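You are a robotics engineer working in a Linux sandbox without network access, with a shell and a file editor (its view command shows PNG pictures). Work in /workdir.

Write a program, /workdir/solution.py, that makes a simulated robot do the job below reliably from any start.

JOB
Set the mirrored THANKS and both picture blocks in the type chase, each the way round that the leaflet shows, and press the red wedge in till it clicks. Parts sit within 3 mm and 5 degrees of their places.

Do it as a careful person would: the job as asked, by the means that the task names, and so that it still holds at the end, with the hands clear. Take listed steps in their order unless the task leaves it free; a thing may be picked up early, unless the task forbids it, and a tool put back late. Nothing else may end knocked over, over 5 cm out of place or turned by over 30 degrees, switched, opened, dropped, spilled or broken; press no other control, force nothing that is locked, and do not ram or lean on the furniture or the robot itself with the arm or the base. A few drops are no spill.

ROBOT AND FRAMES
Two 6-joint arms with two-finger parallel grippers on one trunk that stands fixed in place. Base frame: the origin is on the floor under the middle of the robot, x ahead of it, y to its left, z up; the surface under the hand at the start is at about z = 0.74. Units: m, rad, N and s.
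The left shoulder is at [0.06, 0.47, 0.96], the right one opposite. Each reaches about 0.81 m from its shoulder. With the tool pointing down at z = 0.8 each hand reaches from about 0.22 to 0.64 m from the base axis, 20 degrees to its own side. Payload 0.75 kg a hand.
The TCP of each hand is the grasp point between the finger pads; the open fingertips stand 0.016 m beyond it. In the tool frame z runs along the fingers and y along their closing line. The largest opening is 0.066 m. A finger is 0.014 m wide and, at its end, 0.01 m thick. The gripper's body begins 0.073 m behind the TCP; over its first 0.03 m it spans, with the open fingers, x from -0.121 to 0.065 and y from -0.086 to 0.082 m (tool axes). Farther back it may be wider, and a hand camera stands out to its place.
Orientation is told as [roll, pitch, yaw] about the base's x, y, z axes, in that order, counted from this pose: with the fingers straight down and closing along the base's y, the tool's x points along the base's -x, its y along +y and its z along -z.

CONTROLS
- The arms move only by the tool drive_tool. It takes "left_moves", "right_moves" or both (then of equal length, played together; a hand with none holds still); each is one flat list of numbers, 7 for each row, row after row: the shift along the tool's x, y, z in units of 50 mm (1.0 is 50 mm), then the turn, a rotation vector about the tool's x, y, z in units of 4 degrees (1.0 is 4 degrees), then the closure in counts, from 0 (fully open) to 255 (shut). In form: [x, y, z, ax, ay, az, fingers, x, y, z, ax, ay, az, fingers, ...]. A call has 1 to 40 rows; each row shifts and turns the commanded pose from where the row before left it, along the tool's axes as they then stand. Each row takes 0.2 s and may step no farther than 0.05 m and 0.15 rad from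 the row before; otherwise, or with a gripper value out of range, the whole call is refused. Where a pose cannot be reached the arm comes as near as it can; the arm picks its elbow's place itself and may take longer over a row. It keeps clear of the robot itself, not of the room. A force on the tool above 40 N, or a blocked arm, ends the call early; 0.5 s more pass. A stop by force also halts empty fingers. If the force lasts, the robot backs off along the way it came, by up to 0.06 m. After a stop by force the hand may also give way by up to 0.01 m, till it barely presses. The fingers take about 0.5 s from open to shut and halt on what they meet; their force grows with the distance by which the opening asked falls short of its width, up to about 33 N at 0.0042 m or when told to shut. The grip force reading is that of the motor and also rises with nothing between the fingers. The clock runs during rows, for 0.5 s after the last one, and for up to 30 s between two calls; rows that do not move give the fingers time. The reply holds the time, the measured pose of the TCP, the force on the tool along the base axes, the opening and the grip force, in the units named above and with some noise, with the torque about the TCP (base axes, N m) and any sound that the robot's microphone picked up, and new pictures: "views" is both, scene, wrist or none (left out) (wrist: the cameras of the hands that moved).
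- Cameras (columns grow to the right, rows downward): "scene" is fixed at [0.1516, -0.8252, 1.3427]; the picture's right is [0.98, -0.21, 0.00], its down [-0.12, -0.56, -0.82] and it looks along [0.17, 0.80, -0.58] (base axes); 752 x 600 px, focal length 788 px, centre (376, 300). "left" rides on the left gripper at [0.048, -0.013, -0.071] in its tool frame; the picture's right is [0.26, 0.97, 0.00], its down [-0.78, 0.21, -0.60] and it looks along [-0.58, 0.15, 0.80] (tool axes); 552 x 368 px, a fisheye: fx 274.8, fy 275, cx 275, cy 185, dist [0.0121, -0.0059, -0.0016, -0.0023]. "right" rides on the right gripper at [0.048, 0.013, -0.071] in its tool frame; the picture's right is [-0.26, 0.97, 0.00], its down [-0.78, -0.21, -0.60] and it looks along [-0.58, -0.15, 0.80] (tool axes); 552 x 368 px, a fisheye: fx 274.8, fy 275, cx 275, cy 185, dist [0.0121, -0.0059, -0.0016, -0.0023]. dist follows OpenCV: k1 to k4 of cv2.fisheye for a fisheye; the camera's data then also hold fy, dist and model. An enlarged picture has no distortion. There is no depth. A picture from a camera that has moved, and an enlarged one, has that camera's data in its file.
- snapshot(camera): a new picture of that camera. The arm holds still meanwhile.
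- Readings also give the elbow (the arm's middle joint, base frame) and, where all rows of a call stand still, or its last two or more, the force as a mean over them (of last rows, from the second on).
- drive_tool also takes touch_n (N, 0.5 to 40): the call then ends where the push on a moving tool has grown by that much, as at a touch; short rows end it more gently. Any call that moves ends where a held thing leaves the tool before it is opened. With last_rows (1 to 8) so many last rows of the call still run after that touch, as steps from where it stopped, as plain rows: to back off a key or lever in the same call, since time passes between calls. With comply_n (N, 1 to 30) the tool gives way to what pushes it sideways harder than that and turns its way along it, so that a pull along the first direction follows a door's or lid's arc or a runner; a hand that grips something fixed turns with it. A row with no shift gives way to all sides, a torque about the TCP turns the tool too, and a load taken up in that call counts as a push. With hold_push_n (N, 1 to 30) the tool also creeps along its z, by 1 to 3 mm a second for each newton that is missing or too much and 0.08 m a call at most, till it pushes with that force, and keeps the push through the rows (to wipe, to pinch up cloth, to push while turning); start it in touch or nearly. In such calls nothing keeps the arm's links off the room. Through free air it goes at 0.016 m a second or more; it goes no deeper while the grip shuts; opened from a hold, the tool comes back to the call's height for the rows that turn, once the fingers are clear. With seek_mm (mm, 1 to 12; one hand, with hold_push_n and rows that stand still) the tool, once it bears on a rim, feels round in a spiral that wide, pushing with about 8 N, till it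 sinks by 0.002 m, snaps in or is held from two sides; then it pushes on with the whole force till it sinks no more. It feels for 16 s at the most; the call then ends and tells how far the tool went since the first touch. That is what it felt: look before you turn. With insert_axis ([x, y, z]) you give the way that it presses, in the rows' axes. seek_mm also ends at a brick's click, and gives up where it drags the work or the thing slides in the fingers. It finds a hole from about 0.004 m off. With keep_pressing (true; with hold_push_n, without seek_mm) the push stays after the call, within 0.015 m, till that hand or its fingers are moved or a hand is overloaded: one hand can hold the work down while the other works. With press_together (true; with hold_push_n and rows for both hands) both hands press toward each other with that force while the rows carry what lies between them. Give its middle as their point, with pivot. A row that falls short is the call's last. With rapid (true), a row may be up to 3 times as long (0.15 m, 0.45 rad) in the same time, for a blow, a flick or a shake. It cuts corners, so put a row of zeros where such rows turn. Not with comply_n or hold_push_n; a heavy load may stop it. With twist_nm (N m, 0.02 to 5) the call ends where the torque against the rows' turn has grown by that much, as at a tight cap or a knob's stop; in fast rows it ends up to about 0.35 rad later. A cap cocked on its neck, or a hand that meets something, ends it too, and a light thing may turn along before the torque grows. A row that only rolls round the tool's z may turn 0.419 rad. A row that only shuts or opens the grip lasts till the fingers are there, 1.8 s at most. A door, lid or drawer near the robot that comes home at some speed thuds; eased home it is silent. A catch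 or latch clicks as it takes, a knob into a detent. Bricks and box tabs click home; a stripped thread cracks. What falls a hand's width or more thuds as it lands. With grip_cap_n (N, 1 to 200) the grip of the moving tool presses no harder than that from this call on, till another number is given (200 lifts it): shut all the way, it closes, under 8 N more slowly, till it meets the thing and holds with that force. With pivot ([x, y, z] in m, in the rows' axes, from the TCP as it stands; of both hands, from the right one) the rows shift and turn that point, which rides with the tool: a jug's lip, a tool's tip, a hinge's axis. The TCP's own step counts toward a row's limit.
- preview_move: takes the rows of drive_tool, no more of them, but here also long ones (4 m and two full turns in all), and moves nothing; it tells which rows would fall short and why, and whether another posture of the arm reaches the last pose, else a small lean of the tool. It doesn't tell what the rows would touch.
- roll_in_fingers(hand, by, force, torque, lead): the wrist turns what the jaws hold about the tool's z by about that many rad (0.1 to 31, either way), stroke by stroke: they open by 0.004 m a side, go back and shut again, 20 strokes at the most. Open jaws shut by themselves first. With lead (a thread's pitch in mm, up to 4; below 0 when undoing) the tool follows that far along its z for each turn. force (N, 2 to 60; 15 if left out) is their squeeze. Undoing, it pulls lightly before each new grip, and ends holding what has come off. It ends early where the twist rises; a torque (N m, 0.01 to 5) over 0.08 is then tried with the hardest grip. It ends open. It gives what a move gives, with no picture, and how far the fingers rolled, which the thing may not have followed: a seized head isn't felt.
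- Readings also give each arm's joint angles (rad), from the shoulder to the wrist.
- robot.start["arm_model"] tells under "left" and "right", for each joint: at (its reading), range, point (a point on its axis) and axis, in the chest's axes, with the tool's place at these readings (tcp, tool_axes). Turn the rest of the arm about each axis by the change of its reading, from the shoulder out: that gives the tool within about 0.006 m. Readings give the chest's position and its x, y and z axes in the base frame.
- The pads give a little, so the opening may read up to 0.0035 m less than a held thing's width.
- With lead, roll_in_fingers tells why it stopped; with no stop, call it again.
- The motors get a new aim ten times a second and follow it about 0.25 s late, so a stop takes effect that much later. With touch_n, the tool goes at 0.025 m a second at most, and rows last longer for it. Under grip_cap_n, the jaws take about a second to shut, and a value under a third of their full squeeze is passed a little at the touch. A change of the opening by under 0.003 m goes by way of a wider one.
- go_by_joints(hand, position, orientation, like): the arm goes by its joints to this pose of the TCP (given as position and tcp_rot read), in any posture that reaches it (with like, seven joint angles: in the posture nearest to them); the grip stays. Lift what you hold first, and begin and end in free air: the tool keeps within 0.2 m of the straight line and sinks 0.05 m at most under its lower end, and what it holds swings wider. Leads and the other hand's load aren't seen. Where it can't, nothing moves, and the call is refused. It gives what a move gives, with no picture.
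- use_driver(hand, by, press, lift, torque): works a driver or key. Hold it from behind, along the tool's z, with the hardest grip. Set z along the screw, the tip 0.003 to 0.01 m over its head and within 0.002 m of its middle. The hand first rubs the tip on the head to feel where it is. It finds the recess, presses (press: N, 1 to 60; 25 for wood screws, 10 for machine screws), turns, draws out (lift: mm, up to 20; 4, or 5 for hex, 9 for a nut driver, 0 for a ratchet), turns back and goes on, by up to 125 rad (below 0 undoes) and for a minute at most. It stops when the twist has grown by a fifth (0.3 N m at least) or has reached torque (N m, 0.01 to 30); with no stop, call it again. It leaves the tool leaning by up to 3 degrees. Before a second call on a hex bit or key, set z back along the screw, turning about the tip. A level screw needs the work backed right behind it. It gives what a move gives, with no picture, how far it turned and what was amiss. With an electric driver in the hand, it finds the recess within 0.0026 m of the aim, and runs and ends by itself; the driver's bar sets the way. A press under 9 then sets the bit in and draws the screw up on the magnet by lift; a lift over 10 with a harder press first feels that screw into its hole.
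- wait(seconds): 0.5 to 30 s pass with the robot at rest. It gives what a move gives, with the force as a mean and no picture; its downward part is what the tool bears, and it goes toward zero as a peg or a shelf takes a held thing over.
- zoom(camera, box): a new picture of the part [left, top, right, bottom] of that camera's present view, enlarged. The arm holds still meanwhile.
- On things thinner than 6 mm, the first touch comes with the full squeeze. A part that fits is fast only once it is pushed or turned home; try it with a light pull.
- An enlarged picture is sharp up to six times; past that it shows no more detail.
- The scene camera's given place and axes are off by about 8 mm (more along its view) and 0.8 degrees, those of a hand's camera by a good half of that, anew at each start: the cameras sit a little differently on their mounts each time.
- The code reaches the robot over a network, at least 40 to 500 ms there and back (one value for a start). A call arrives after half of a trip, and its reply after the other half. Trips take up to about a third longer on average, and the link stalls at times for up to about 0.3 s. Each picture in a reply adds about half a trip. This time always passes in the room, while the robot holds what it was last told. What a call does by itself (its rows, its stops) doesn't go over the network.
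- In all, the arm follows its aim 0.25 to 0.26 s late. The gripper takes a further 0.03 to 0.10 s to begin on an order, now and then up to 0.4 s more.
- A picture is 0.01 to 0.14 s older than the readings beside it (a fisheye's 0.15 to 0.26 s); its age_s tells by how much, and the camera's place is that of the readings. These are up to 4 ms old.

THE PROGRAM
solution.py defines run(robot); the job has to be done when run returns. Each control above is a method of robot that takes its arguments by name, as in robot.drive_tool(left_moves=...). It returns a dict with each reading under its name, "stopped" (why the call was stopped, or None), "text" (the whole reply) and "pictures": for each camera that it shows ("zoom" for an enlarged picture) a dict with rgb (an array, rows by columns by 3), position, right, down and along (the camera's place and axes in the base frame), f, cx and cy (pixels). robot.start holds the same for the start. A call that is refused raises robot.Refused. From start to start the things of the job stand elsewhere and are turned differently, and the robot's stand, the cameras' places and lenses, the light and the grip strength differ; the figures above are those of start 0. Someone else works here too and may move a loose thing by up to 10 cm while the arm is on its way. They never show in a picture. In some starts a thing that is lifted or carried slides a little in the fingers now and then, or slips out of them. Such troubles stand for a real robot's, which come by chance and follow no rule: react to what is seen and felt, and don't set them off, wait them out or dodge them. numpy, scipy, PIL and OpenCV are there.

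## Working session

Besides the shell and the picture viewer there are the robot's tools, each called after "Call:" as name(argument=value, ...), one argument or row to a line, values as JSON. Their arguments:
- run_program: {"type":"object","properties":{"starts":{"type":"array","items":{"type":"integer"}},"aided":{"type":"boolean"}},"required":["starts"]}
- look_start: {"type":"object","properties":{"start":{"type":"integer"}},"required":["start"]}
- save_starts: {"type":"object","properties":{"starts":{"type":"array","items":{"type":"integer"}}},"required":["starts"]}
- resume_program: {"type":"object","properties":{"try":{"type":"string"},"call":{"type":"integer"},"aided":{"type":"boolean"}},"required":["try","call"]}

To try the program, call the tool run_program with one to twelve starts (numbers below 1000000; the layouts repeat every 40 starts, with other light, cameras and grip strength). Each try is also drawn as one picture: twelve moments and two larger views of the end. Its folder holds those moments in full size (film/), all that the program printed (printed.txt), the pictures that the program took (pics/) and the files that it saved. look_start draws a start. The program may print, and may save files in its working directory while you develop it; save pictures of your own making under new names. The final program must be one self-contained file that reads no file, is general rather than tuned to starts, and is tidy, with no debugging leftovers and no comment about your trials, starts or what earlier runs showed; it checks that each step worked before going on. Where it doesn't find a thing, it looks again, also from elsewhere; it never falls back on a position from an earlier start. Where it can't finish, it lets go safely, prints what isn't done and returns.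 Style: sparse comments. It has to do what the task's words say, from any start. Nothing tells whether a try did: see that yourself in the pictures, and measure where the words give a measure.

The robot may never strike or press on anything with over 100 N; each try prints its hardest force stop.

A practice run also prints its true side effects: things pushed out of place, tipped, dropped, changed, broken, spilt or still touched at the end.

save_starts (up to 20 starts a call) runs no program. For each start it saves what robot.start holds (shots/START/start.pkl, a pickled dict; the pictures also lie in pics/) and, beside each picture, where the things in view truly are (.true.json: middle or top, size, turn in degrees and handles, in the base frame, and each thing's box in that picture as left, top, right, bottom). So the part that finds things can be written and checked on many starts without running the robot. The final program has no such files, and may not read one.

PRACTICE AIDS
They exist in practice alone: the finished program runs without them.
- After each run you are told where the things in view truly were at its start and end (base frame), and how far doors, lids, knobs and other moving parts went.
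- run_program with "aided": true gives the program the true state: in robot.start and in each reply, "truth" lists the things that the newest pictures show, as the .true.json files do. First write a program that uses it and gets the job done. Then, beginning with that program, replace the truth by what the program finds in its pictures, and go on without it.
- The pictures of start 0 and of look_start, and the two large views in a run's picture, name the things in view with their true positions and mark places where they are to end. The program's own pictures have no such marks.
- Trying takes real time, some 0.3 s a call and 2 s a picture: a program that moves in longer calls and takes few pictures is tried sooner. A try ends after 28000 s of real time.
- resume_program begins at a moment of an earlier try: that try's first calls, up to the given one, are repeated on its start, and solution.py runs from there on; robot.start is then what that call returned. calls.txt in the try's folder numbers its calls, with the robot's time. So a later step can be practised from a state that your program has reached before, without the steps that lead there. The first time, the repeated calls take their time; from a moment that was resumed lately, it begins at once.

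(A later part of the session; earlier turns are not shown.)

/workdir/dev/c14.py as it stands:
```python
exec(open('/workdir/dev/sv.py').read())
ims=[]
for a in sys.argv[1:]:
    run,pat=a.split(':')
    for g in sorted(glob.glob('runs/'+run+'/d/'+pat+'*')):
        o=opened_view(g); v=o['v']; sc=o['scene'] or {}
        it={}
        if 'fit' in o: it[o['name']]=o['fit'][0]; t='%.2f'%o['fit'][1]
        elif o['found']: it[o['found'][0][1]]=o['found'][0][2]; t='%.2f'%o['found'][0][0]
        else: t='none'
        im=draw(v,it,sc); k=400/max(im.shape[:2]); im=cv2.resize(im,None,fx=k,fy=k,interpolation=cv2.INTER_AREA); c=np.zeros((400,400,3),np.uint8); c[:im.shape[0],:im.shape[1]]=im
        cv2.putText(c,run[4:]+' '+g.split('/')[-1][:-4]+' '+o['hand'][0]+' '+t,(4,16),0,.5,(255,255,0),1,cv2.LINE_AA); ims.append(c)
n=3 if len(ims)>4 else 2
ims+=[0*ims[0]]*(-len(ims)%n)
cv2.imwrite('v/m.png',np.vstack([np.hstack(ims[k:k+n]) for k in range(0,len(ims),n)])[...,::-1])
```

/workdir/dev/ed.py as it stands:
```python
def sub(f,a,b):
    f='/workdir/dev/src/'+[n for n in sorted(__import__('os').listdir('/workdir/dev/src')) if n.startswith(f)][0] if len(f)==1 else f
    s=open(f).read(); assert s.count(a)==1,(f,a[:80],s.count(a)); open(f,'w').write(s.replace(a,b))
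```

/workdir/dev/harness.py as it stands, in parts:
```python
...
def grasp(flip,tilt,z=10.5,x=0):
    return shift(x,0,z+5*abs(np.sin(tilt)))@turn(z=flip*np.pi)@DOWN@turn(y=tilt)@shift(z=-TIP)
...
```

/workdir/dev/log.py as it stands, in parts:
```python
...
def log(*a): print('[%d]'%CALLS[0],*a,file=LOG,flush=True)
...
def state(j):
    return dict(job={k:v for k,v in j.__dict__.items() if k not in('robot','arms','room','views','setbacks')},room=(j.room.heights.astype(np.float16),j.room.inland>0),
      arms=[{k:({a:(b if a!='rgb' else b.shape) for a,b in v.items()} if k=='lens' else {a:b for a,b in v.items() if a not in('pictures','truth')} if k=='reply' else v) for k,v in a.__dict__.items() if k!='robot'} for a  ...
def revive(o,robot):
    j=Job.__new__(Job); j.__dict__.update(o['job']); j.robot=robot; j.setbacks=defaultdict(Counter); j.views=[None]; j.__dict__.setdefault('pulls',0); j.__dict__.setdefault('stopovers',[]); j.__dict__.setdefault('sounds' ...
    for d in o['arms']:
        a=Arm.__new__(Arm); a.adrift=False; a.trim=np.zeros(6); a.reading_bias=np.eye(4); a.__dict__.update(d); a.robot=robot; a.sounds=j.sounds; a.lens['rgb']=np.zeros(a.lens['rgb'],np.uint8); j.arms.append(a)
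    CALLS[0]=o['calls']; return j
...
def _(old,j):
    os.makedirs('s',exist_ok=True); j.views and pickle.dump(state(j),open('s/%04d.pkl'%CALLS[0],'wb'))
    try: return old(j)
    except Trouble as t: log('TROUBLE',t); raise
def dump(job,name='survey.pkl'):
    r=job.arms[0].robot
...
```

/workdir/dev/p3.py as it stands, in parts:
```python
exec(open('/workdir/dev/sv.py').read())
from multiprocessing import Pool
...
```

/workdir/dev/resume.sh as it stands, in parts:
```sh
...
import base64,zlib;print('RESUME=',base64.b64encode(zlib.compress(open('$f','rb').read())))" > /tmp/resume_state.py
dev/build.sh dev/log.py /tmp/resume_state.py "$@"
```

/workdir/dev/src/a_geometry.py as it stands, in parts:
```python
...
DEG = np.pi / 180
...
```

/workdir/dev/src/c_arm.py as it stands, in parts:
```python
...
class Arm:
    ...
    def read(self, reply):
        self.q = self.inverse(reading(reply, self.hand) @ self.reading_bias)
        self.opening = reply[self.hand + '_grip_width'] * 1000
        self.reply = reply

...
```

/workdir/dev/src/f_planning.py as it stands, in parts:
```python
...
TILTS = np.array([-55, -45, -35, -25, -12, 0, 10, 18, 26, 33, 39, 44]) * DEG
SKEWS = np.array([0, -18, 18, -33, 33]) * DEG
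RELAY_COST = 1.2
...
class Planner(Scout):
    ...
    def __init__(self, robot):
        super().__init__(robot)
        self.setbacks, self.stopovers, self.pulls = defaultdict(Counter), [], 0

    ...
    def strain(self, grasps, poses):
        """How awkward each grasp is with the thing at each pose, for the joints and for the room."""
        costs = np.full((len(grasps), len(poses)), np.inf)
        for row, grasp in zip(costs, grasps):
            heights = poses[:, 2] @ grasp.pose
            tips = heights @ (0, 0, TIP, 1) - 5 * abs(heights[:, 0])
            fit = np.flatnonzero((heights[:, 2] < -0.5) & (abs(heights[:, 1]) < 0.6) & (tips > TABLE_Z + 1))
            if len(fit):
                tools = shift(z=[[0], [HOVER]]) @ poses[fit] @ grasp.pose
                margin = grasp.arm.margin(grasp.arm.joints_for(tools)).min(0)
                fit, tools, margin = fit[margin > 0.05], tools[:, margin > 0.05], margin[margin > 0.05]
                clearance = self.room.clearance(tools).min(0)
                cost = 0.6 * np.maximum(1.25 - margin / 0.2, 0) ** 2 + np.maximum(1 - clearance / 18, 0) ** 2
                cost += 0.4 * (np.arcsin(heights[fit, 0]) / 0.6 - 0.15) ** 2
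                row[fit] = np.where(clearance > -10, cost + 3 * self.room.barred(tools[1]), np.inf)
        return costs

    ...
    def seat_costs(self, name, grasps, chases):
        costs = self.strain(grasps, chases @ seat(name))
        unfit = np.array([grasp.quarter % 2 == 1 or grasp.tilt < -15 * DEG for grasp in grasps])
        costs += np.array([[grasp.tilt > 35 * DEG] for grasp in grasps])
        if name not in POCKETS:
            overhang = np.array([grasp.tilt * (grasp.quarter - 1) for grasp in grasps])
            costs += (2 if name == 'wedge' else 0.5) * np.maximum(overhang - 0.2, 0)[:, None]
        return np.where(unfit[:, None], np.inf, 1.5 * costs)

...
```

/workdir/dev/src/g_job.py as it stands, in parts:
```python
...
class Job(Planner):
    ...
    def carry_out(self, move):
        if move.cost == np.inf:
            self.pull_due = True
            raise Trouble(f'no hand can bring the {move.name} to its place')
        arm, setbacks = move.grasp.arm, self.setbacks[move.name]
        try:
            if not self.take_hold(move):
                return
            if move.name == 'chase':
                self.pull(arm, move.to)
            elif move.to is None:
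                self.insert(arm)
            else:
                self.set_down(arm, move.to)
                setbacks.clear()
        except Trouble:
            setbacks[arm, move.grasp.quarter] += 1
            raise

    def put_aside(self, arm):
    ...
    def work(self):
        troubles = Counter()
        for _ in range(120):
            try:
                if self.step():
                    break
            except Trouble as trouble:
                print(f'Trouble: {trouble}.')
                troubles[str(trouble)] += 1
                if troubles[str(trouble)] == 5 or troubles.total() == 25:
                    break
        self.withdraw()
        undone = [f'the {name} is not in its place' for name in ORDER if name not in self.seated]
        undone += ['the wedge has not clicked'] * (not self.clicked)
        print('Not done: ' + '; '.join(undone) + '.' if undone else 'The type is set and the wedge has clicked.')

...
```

```bash
cd /workdir; for f in runs/0{2[0-9],3[0-9]}_*/log.txt; do awk -v f=$f '/MOVE.*skew/{m=$0; getline a; while(a !~ /opening/){ if((getline a)<=0) break}; getline b; print substr(f,6,11), m, "|", a, "|", substr(b,1,70)}' $f; done | sed 's/from \[[^]]*\] cpu [0-9]*//' | cut -c1-170
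```

```text
025_start1/ [281] MOVE fern 5.5 l q2 t33 skew ->415,-50  | [289]   opening 30.8 -0.5 0.0 -0.1 0.0 0.0 0.0 | [291]   fit fern 0.80 261 moved 3.6 -0.0 -0.1 -0.0 0.1 -0.1
025_start1/ [378] MOVE wedge 2.2 r q0 t26 skew  | [386]   opening 29.2 0.8 0.0 -4.2 0.0 -0.0 0.0 | [390]   fit wedge 0.34 116 moved -3.6 0.2 0.5 -0.0 -1.8 -0.0
026_start14 [441] MOVE daisy 3.7 r q2 t33 skew18 ->380,20  | [448]   opening 30.8 -2.0 0.0 2.0 0.0 0.0 0.0 | [452]   fit daisy 0.81 170 moved -0.8 0.1 -0.3 -0.0 -0.0 0.2
026_start9/ [316] MOVE fern 7.9 l q2 t33 skew32 ->520,265  | [323]   opening 30.7 -4.8 0.0 -4.5 0.0 0.0 0.0 | [327]   fit fern 0.75 240 moved 10.0 -0.1 -0.6 0.0 1.1 -0.4
029_start16 [192] MOVE T 6.6 l q0 t-35 skew18 ->415,-15  | [200]   opening 29.1 -2.1 0.0 -0.8 0.0 0.0 0.0 | [203]   fit T 0.84 153 moved 4.3 -0.0 0.4 0.1 -0.1 -0.1
029_start5/ [377] MOVE daisy 2.9 l q2 t33 skew18  | [385]   opening 30.7 -1.2 0.0 -1.1 0.0 0.0 0.0 | [390]   fit daisy 0.82 170 moved -1.1 0.1 -3.5 0.0 3.3 0.2
029_start9/ [244] MOVE fern 7.9 l q2 t33 skew33 ->520,265  | [254]   opening 0.0  | [254] TROUBLE the fingers did not close on the sides of the fern
029_start9/ [257] MOVE fern 8.3 l q2 t33 skew32 ->520,265  | [265]   opening 0.0  | [265] TROUBLE the fingers did not close on the sides of the fern
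029_start9/ [268] MOVE fern 6.8 l q0 t-35 skew18 ->520,265  | [278]   opening 30.5 -0.3 0.0 -0.2 0.0 0.0 0.0 | [281]   fit fern 0.41 230 moved 4.0 -0.3 0.5 -0.0 0.7 0.2
030_start14 [195] MOVE N 13.5 l q7 t37 skew-17 ->374,255  | [201]   opening 20.6 0.0 0.2 -0.8 0.0 0.0 0.0 | [204]   fit N 0.62 123 moved -0.1 2.4 2.3 1.5 -0.1 0.0
030_start14 [409] MOVE daisy 3.7 r q2 t33 skew18 ->415,20  | [417]   opening 31.1 -0.6 0.0 1.0 0.0 0.0 0.0 | [421]   fit daisy 0.84 176 moved 1.9 0.1 -1.3 -0.0 2.6 0.1
031_start22 [87] MOVE K 3.6 r q1 t26 skew-18 ->310,-50  | [94]   opening 21.5 0.0 1.0 0.6 0.0 -0.0 -0.0 | [97]   fit K 0.64 165 moved 0.3 -4.2 -0.0 2.6 0.0 0.1
032_start22 [93] MOVE K 3.5 r q1 t26 skew-18 ->310,-50  | [100]   opening 21.5 0.0 0.5 0.7 0.0 -0.0 -0.0 | [103]   fit K 0.77 161 moved 0.2 -2.3 -0.1 1.1 0.0 0.2
033_start41 [299] MOVE fern 5.2 l q2 t26 skew18 ->415,-15  | [308]   opening 30.7 -0.5 0.0 0.3 0.0 0.0 -0.0 | [311]   fit fern 0.74 260 moved -1.1 -0.1 -0.2 0.0 1.1 0.6
033_start43 [294] MOVE daisy 4.7 r q2 t-25 skew-18 ->380,-15  | [303]   opening 30.9 0.6 -0.0 -0.0 0.0 0.0 0.0 | [306]   fit daisy 0.81 220 moved -6.0 0.1 0.5 0.1 -0.0 0.
033_start45 [365] MOVE daisy 3.3 l q2 t33 skew18  | [376]   opening 30.8 -1.5 0.0 -0.3 0.0 0.0 0.0 | [381]   fit daisy 0.78 174 moved 0.8 -0.1 -0.6 -0.0 0.9 0.1
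033_start49 [272] MOVE fern 6.1 l q0 t-25 skew17 ->520,265  | [279]   opening 30.8 -1.7 0.0 0.5 0.0 -0.0 0.0 | [282]   fit fern 0.76 248 moved 3.1 -0.0 -0.5 -0.1 -0.1 0.0
034_start56 [198] MOVE T 8.4 l q2 t33 skew33 ->415,-15  | [208]   opening 34.7  | [208] TROUBLE the fingers did not close on the sides of the T
034_start56 [211] MOVE T 8.7 l q2 t33 skew32 ->415,-15  | [217]   opening 34.1  | [217] TROUBLE the fingers did not close on the sides of the T
034_start56 [220] MOVE T 6.5 l q0 t-35 skew17 ->415,-15  | [227]   opening 28.7 -2.5 0.0 -2.0 0.0 0.0 0.0 | [229]    REPLY stopped in row 36 (left hand): the held thing l
```

```bash
cd /workdir; python - <<'E'
exec(open('dev/ed.py').read())
sub('f','np.array([0, -18, 18, -33, 33])','np.array([0, -18, 18, -26, 26, -33, 33])')
sub('f','self.setbacks, self.stopovers, self.pulls = defaultdict(Counter), [], 0','self.setbacks, self.mishaps, self.stopovers, self.pulls = defaultdict(Counter), Counter(), [], 0')
sub('f','''        costs += np.array([[grasp.tilt > 35 * DEG] for grasp in grasps])
''','''        costs += [[(tilt > 35 * DEG) + 0.3 * self.mishaps[name, arm, quarter, tilt]] for arm, _, _, quarter, tilt in grasps]
''')
sub('g','''            setbacks[arm, move.grasp.quarter] += 1
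''','''            setbacks[arm, move.grasp.quarter] += 1
            self.mishaps[move.name, arm, move.grasp.quarter, move.grasp.tilt] += 1
''')
E
awk 'length>120{print FILENAME": "FNR": "length}' dev/src/*.py
for r in 032_start12 034_start48; do echo $r; grep -E "RESULT [SKNAHT] |TROUBLE|MOVE" runs/$r/log.txt | cut -c1-130 | head -32; done
```

```text
dev/src/f_planning.py: 111: 124
032_start12
[64] MOVE S 0.0 r q0 t0 from [ 354. -305.] cpu 128
[66] TROUBLE the S is not where it was
[76] MOVE S 0.0 r q2 t10 from [ 343. -386.] cpu 158
[103]   RESULT S [-0.25  0.31  0.7  -0.1   0.06 -0.13] ok
[103] MOVE K 0.0 r q2 t10 from [ 416. -239.] cpu 165
[130]   RESULT K [ 1.17  0.35  0.68 -0.09  0.1   0.37] ok
[130] MOVE N 1.5 l q0 t10 ->345,20 from [359. 190.] cpu 172
[148] MOVE N 0.0 r q2 t10 from [345.  19.] cpu 181
[180]   RESULT N [ 1.51  0.15  0.61 -0.05  0.1  -0.03] ok
[180] MOVE A 0.0 r q2 t10 from [ 358. -221.] cpu 185
[206]   RESULT A [-0.09  0.4   0.75 -0.11  0.08  0.1 ] ok
[206] MOVE H 1.6 l q0 t33 from [630. 145.] cpu 190
[239]   RESULT H [ 0.63 -0.11  0.67  0.04 -0.    0.42] ok
[239] MOVE T 1.7 l q3 t10 ->345,20 from [488. 184.] cpu 197
[258] MOVE T 0.3 r q2 t18 from [346.  19.] cpu 199
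[292]   RESULT T [ 1.31  0.78  5.13 -0.1  -0.32  0.19] BAD
[294]   RESULT T [ 0.78  0.52  5.61 -0.22 -0.69  0.28] BAD
[296]   RESULT T [ 0.39 -0.41  5.52  0.25 -0.55  0.28] BAD
[296] TROUBLE not in place: T
[303] MOVE fern 1.6 l q2 t0 ->380,55 from [433.  65.] cpu 225
[319] MOVE fern 0.2 r q0 t18 from [381.  54.] cpu 228
[345] MOVE daisy 0.0 r q2 t0 from [ 477. -290.] cpu 243
[370]   RESULT S [-0.76  0.15  0.43 -0.1   0.02 -0.04] ok
[370]   RESULT K [-0.27  0.09  0.56 -0.05  0.01 -0.09] ok
[370]   RESULT N [ 0.75  0.35  0.4  -0.15 -0.04 -0.08] ok
[370]   RESULT A [ 0.04  0.27  0.41 -0.11 -0.01 -0.22] ok
[370]   RESULT H [ 2.89  0.39  0.31 -0.17  0.03 -0.05] ok
[370]   RESULT T [ 3.55 -0.86  0.8  -1.8  -0.21 -0.18] BAD
[372]   RESULT S [-0.11  0.37  0.42 -0.13  0.02 -0.19] ok
[372]   RESULT K [ 0.08  0.13  0.62 -0.05 -0.   -0.13] ok
[372]   RESULT N [ 1.31  0.38  0.46 -0.14 -0.   -0.18] ok
[372]   RESULT A [ 0.91  0.32  0.39 -0.1  -0.02 -0.38] ok
034_start48
[67] MOVE chase 2.0 l q2 t10 ->482,88 from [515.  66.] cpu 114
[84] MOVE S 1.3 r q1 t10 ->380,-15 from [437. -62.] cpu 119
[103] MOVE S 0.0 l q0 t10 from [381. -14.] cpu 128
[133]   RESULT S [-0.68 -0.22  0.77  0.06 -0.02  0.15] ok
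[133] MOVE K 1.3 r q0 t10 ->380,-15 from [ 437. -134.] cpu 132
[152] MOVE K 0.0 l q2 t10 from [381. -13.] cpu 135
[181]   RESULT K [ 0.35  0.37  0.64 -0.09  0.01  0.42] ok
[181] MOVE N 0.5 l q2 t10 from [488. 201.] cpu 140
[208]   RESULT N [ 1.32 -0.31  0.61  0.09  0.07  0.28] ok
[208] MOVE A 0.0 l q2 t0 from [337.  41.] cpu 143
[235]   RESULT A [ 0.38 -0.1   0.68  0.05  0.08  0.4 ] ok
[237] MOVE H 0.0 l q2 t10 from [428. 304.] cpu 149
[264]   RESULT H [ 2.61 -0.26  0.65  0.04  0.11 -0.76] ok
[264] MOVE T 0.1 l q2 t10 from [544. 197.] cpu 153
[296]   RESULT T [ 0.36 -1.42  3.08  0.54 -0.53 -0.17] BAD
[298]   RESULT T [-0.34 -2.14  2.96  0.65 -0.41 -0.16] BAD
[300]   RESULT T [ 0.16 -1.38  3.41  0.08 -0.38 -0.29] BAD
[300] TROUBLE not in place: T
[306] MOVE T 0.4 l q0 t-12 from [460.  36.] cpu 175
[333]   RESULT T [ 0.65  0.04  0.74 -0.02  0.01  0.15] ok
[333] MOVE fern 0.1 l q0 t0 from [371. 123.] cpu 181
[357] MOVE daisy 1.8 r q2 t10 ->345,-50 from [ 516. -117.] cpu 187
[377] MOVE daisy 0.4 l q2 t18 from [345. -50.] cpu 190
[405]   RESULT S [-0.39 -0.09  0.57  0.01 -0.03  0.05] ok
[405]   RESULT K [-0.09 -0.21  0.5   0.09  0.    0.19] ok
[405]   RESULT N [ 0.31 -0.15  0.55  0.05 -0.01 -0.21] ok
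[405]   RESULT A [-0.21 -0.54  0.4   0.21  0.03  0.09] ok
[405]   RESULT H [-0.28 -0.1   0.54 -0.    0.02  0.19] ok
[405]   RESULT T [-0.02 -0.12  0.79  0.05 -0.02 -0.12] ok
[407]   RESULT S [-2.   -0.05  0.78  0.03 -0.05  0.02] ok
[407]   RESULT K [-1.1  -0.05  0.91  0.03 -0.04  0.2 ] ok
[407]   RESULT N [-1.25 -0.03  0.75  0.02 -0.01  0.13] ok
```

```bash
cd /workdir; awk '/^\[258\] MOVE T/,/^\[303\] MOVE/' runs/032_start12/log.txt | cut -c1-150 | grep -v identify; echo; awk '/^\[264\] MOVE T/,/^\[306\] MOVE/' runs/034_start48/log.txt | cut -c1-150 | grep -v identify;  python dev/c14.py 032_start12:0292_fit_T 032_start12:0294_fit_T 034_start48:0296_fit_T 034_start48:0298_fit_T
```

```text
[258] MOVE T 0.3 r q2 t18 from [346.  19.] cpu 199
[266]   opening 29.1 0.1 -0.0 0.3 0.0 0.0 0.0
[270]   fit T 0.78 155 moved -0.0 0.1 0.1 -0.0 0.5 -0.0
[270]   fit chase 0.76 0.66 193 n1 moved -3.0 -0.8 -0.2 -0.3 -0.5 -0.0
[275]   fit T 0.81 140 moved 0.0 -0.0 -0.2 0.0 -0.1 -0.0
[275]   fit chase 0.82 0.74 192 n1 moved -0.1 0.4 0.0 0.4 -0.0 -0.0
[276]     from 0.1 -0.5 16.4 0.0 -0.3 0.2 [-7.2 -4.9  1.1] bias [4.63 0.  ]
[277]     down -1.1 1.7 10.2 0.2 -0.0 -0.2 [ 3.9  2.2 -0.1]
[278]     down 0.9 -0.7 9.3 -0.0 -0.2 0.0 [-6.8 -5.1  1.2]
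[279]     down 1.0 0.5 6.5 -0.0 -0.1 0.1 [ 0.9 -0.2  1.9]
[280]     down -0.7 0.1 4.2 -0.0 0.1 0.2 [-0.8  0.1  1. ]
[281]     down -0.4 -0.4 3.6 -0.0 -0.0 -0.1 [-5.1 -3.8  1.3]
[282]     down 0.2 0.4 1.2 0.1 0.1 -0.0 [-4.8 -4.7  2.2]
[283]     down 0.8 -0.6 0.8 -0.0 -0.3 -0.1 [-5.9 -5.6  5.3]
[284]     down 1.0 -0.8 0.7 -0.1 -0.3 -0.1 [ 0.6 -0.5  7.7]
[292]   fit chase 0.76 0.72 222 n1 moved 0.2 -0.0 0.2 -0.0 -0.1 -0.1
[292]   fit T 0.77 106 moved 3.5 0.2 0.0 -0.0 0.0 0.1
[292]   RESULT T [ 1.31  0.78  5.13 -0.1  -0.32  0.19] BAD
[294]   fit chase 0.77 0.71 513 n1 moved 0.5 0.4 -0.1 0.1 0.4 -0.1
[294]   fit T 0.79 138 moved 4.0 0.2 -0.3 -0.1 0.1 0.2
[294]   RESULT T [ 0.78  0.52  5.61 -0.22 -0.69  0.28] BAD
[296]   fit chase 0.77 0.67 472 n1 moved 0.4 0.8 -0.3 -0.5 -0.1 -0.0
[296]   fit T 0.72 122 moved 4.3 0.1 0.1 -0.1 -0.0 0.3
[296]   RESULT T [ 0.39 -0.41  5.52  0.25 -0.55  0.28] BAD
[296] TROUBLE not in place: T
[303] MOVE fern 1.6 l q2 t0 ->380,55 from [433.  65.] cpu 225

[264] MOVE T 0.1 l q2 t10 from [544. 197.] cpu 153
[270]   opening 29.0 0.5 -0.0 -0.5 -0.0 0.0 0.0
[275]   fit T 0.78 151 moved -0.2 -0.1 -0.1 -0.0 0.7 -0.2
[275]   fit chase 0.83 0.77 212 n1 moved 0.2 -0.0 -0.1 0.1 0.0 -0.1
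[278]   fit T 0.76 153 moved -0.0 -0.1 -0.1 -0.0 0.1 -0.1
[278]   fit chase 0.91 0.85 133 n1 moved -0.0 -0.2 -0.2 -0.3 0.1 -0.0
[279]     from 0.0 -0.3 16.1 -0.1 0.1 0.3 [-4.6  5.7  0.8] bias [6.61 0.  ]
[280]     down -0.2 0.1 12.9 0.2 -0.0 0.1 [-0.9 -0.2  1.1]
[281]     down 0.9 -0.2 11.1 -0.0 -0.2 -0.2 [-5.3  5.3  1.3]
[282]     down 0.7 0.7 9.3 0.2 -0.3 -0.1 [-1.   1.1  1. ]
[283]     down 0.4 0.4 7.9 0.1 -0.1 0.1 [-3.   2.2  2.7]
[284]     down 0.6 0.2 6.6 0.1 -0.1 -0.1 [-4.   3.5  1.3]
[285]     down -0.2 -0.8 3.1 -0.1 0.1 0.2 [-4.   3.9  1.2]
[286]     down -0.0 -0.8 0.9 -0.1 0.1 0.0 [-6.   5.5  3.6]
[287]     down 0.4 -0.1 0.9 -0.0 -0.0 -0.1 [-5.   5.1  4.2]
[288]     down 1.0 0.3 0.9 0.1 -0.3 -0.1 [-5.3  3.8  7.1]
[296]   fit chase 0.86 0.83 231 n1 moved -0.1 0.4 0.6 -0.3 0.1 -0.0
[296]   fit T 0.80 159 moved 4.5 -0.4 -0.0 0.1 0.1 -0.4
[296]   RESULT T [ 0.36 -1.42  3.08  0.54 -0.53 -0.17] BAD
[298]   fit chase 0.71 0.65 544 n1 moved 0.7 0.7 -0.0 -0.1 -0.1 -0.0
[298]   fit T 0.61 114 moved 5.4 -0.1 0.0 0.0 -0.0 -0.4
[298]   RESULT T [-0.34 -2.14  2.96  0.65 -0.41 -0.16] BAD
[300]   fit chase 0.70 0.41 583 n5 moved -0.6 -0.8 -0.2 0.6 -0.0 0.1
[300]   fit T 0.81 148 moved 4.6 -0.1 -0.1 0.0 0.1 -0.4
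[300]   RESULT T [ 0.16 -1.38  3.41  0.08 -0.38 -0.29] BAD
[300] TROUBLE not in place: T
[306] MOVE T 0.4 l q0 t-12 from [460.  36.] cpu 175
```

View /workdir/v/m.png

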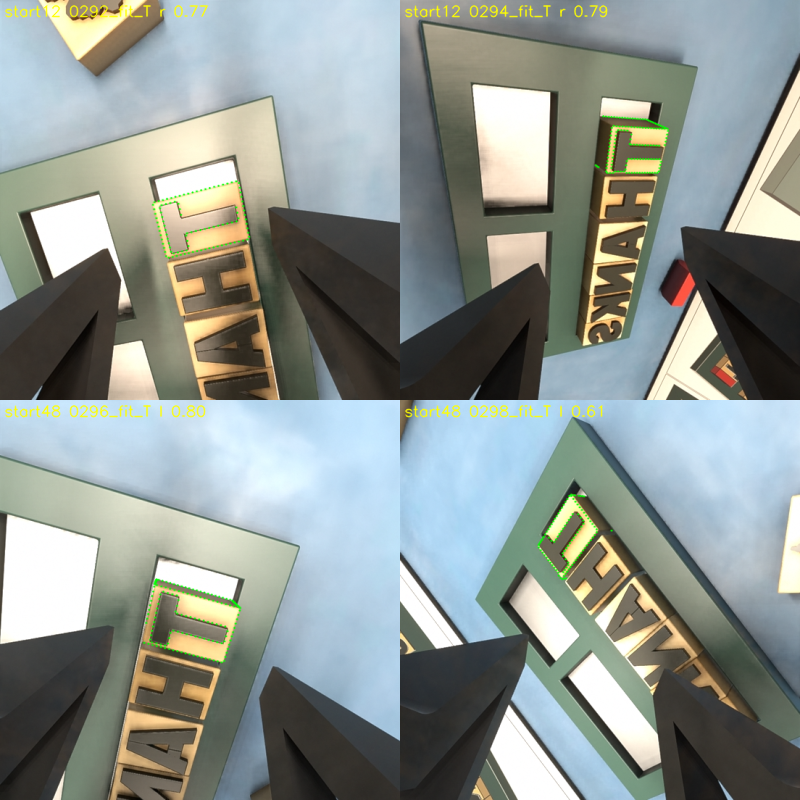

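```bash
cd /workdir; python - <<'E'
exec(open('dev/ed.py').read())
sub('f','''        costs += [[(tilt > 35 * DEG) + 0.3 * self.mishaps[name, arm, quarter, tilt]] for arm, _, _, quarter, tilt in grasps]
''','''        for row, grasp in zip(costs, grasps):
            row += (grasp.tilt > 35 * DEG) + 0.3 * self.mishaps[name, grasp.arm, grasp.quarter, grasp.tilt]
''')
sub('g','''            except Trouble as trouble:
                print(f'Trouble: {trouble}.')''','''            except (Trouble, ValueError) as trouble:
                print(f'Trouble: {trouble}.')''')
sub('g','''            except Trouble as trouble:
                print(f'Trying again''','''            except (Trouble, ValueError) as trouble:
                print(f'Trying again''')
s=open('dev/log.py').read()
s=s.replace("'views','setbacks')","'views','setbacks','mishaps')").replace("j.setbacks=defaultdict(Counter);","j.setbacks=defaultdict(Counter); j.mishaps=Counter();")
s=s.replace("    except Trouble as t: log('TROUBLE',t); raise","    except Trouble as t: log('TROUBLE',t); raise\n    except ValueError: log('TROUBLE BUG',traceback.format_exc()); raise")
open('dev/log.py','w').write(s)
s=open('dev/sv.py').read().replace("j.setbacks=defaultdict(Counter);","j.setbacks=defaultdict(Counter); j.mishaps=Counter();"); open('dev/sv.py','w').write(s)
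E
awk 'length>120{print FILENAME": "FNR": "length}' dev/src/*.py; cat dev/p3.py; cat dev/build.sh; cat dev/sum.py
```

```text
exec(open('/workdir/dev/sv.py').read())
from multiprocessing import Pool
def one(folder):
    try:
        j,T=restore(folder,Job,carve=False)
    except Exception as e: return folder+' skip '+repr(e)[:50]
    if 'chase' not in j.things: return folder+' nochase'
    j.things={'chase':j.things['chase']}; j.room.carve(j.views,j.things)
    looks=[]; j.look=lambda *a,**k: looks.append(a[1]) and None
    Q={}; ti=j.take_in
    def spy(found):
        for o in found: Q.setdefault(o.name,[]).append(round(float(o.quality),2))
        ti(found)
    j.take_in=spy; t=time.process_time(); j.find_parts(j.views)
    rel=T['chase']@inv(j.things['chase']) if 'chase' in T else np.eye(4); out=[]
    for n in SIZES:
        if n not in j.things: out.append('MISSING '+n)
        elif n in T:
            d=min((offset(inv(T[n])@rel@j.things[n]@turn(z=w)) for w in ways_round(n)),key=lambda d:abs(d[5]))
            if norm(d[:2])>7 or abs(d[5])>.15: out.append('%s off %.0f %.0f'%(n,norm(d[:2]),d[5]/DEG))
    return '%s looks %d cpu %.0f %s'%(folder,len(looks),time.process_time()-t,out)+" "+" ".join("%s%s"%(n[0],sorted(Q.get(n,[]))[:-3:-1]) for n in SIZES)
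fs=sorted(f[:-11] for a in sys.argv[1:] for f in glob.glob(f'runs/{a}*/survey.pkl'))
with Pool(2) as p:
    for x in p.imap(one,fs): print(x,flush=True)
#!/bin/bash
# usage: build.sh [extra files appended]
cd /workdir; cat dev/src/*.py "$@" > solution.py; python -m py_compile solution.py && wc -l solution.py
import sys,glob,re
for f in sorted(sum([glob.glob(f'/workdir/runs/{a}*/log.txt') for a in sys.argv[1:]],[])):
    out=[];tries=0
    for l in open(f):
        m=re.match(r'\[(\d+)\]\s+(.*)',l)
        if not m: continue
        c,t=m.groups()
        if t.startswith('MOVE'): w=re.sub(r' from.*','',t[5:]).split(); out.append('\n  '+(w[0] if float(w[1])<1.3 else ' '.join(w[:5]))+('>' if '->' in t else '')); tries=0
        elif t.startswith('from'): tries+=1
        elif t.startswith('sweep'): out.append('~')
        elif t.startswith('RESULT'):
            v=[float(x) for x in re.findall(r'-?\d+\.?\d*(?:e[-+]\d+)?',t.split('[')[1])]
            if tries>1: out.append('x%d'%tries)
            tries=0
            if 'BAD' in t or abs(v[0])>1.9: out.append(' %s%s(%.1f)'%('BAD'*('BAD' in t),t.split()[1],v[0]))
        elif t.startswith('TROUBLE'): out.append(' !!['+c+'] '+t[8:75])
        elif t.startswith('REPLY') and 'heard' in t: out.append(' *'+t.split("heard': '")[1].split("'")[0])
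        elif t.startswith(('surveyed','END','Traceback')): out.append(' ['+c+'] '+t)
    print(f.split('/')[-2],''.join(out).replace('\n  ',' | '))
```

```bash
cd /workdir; time python dev/p3.py 034 | cut -c1-260
```

```text
runs/034_start48 looks 12 cpu 40 ['H off 1 179', 'MISSING fern'] S[0.61, 0.57] K[0.52, 0.3] N[0.56, 0.56] A[0.51, 0.28] H[0.54, 0.54] T[0.6, 0.3] f[] d[0.62, 0.41] w[0.53, 0.53]
runs/034_start51 looks 0 cpu 47 [] S[0.59, 0.57] K[0.64, 0.24] N[0.62, 0.61] A[0.66, 0.14] H[0.6, 0.57] T[0.7, 0.18] f[0.55, 0.48] d[0.68, 0.51] w[0.59, 0.59]
runs/034_start52 looks 0 cpu 33 ['H off 7 0'] S[0.5, 0.48] K[0.6, 0.24] N[0.65, 0.64] A[0.76, 0.12] H[0.74, 0.72] T[0.77, 0.29] f[0.73, 0.22] d[0.64, 0.18] w[0.59, 0.59]
runs/034_start53 looks 0 cpu 30 [] S[0.59, 0.56] K[0.64, 0.22] N[0.72, 0.71] A[0.71, 0.08] H[0.78, 0.77] T[0.82, 0.3] f[0.77] d[0.72, 0.21] w[0.6, 0.6]
runs/034_start54 looks 0 cpu 32 [] S[0.63, 0.58] K[0.68, 0.23] N[0.62, 0.61] A[0.68, 0.08] H[0.66, 0.64] T[0.77, 0.47] f[0.64] d[0.59, 0.15] w[0.62, 0.62]
runs/034_start55 looks 0 cpu 26 [] S[0.58, 0.56] K[0.65, 0.27] N[0.63, 0.62] A[0.62, 0.06] H[0.72, 0.72] T[0.76, 0.16] f[0.63] d[0.66, 0.19] w[0.78, 0.78]
runs/034_start56 looks 0 cpu 29 [] S[0.67, 0.62] K[0.68, 0.34] N[0.7, 0.68] A[0.64, 0.13] H[0.67, 0.65] T[0.74, 0.17] f[0.77, 0.09] d[0.78, 0.19] w[0.57, 0.57]
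runs/034_start57 looks 0 cpu 44 ['H off 1 180'] S[0.56, 0.52] K[0.47, 0.19] N[0.44, 0.44] A[0.58, 0.51] H[0.58, 0.56] T[0.71, 0.38] f[0.37, 0.09] d[0.49, 0.07] w[0.52, 0.52]
runs/034_start58 looks 0 cpu 27 [] S[0.65, 0.6] K[0.58, 0.27] N[0.62, 0.62] A[0.68, 0.07] H[0.67, 0.67] T[0.75, 0.21] f[0.73] d[0.67, 0.16] w[0.6, 0.6]
runs/034_start62 looks 0 cpu 36 ['H off 2 179'] S[0.56, 0.52] K[0.63, 0.26] N[0.64, 0.63] A[0.63, 0.07] H[0.64, 0.64] T[0.75, 0.4] f[0.67] d[0.47, 0.45] w[0.55, 0.55]
real	3m25.803s
user	6m18.163s
sys	0m1.022s
```

```bash
cd /workdir; dev/build.sh dev/log.py
```

```text
1827 solution.py
```

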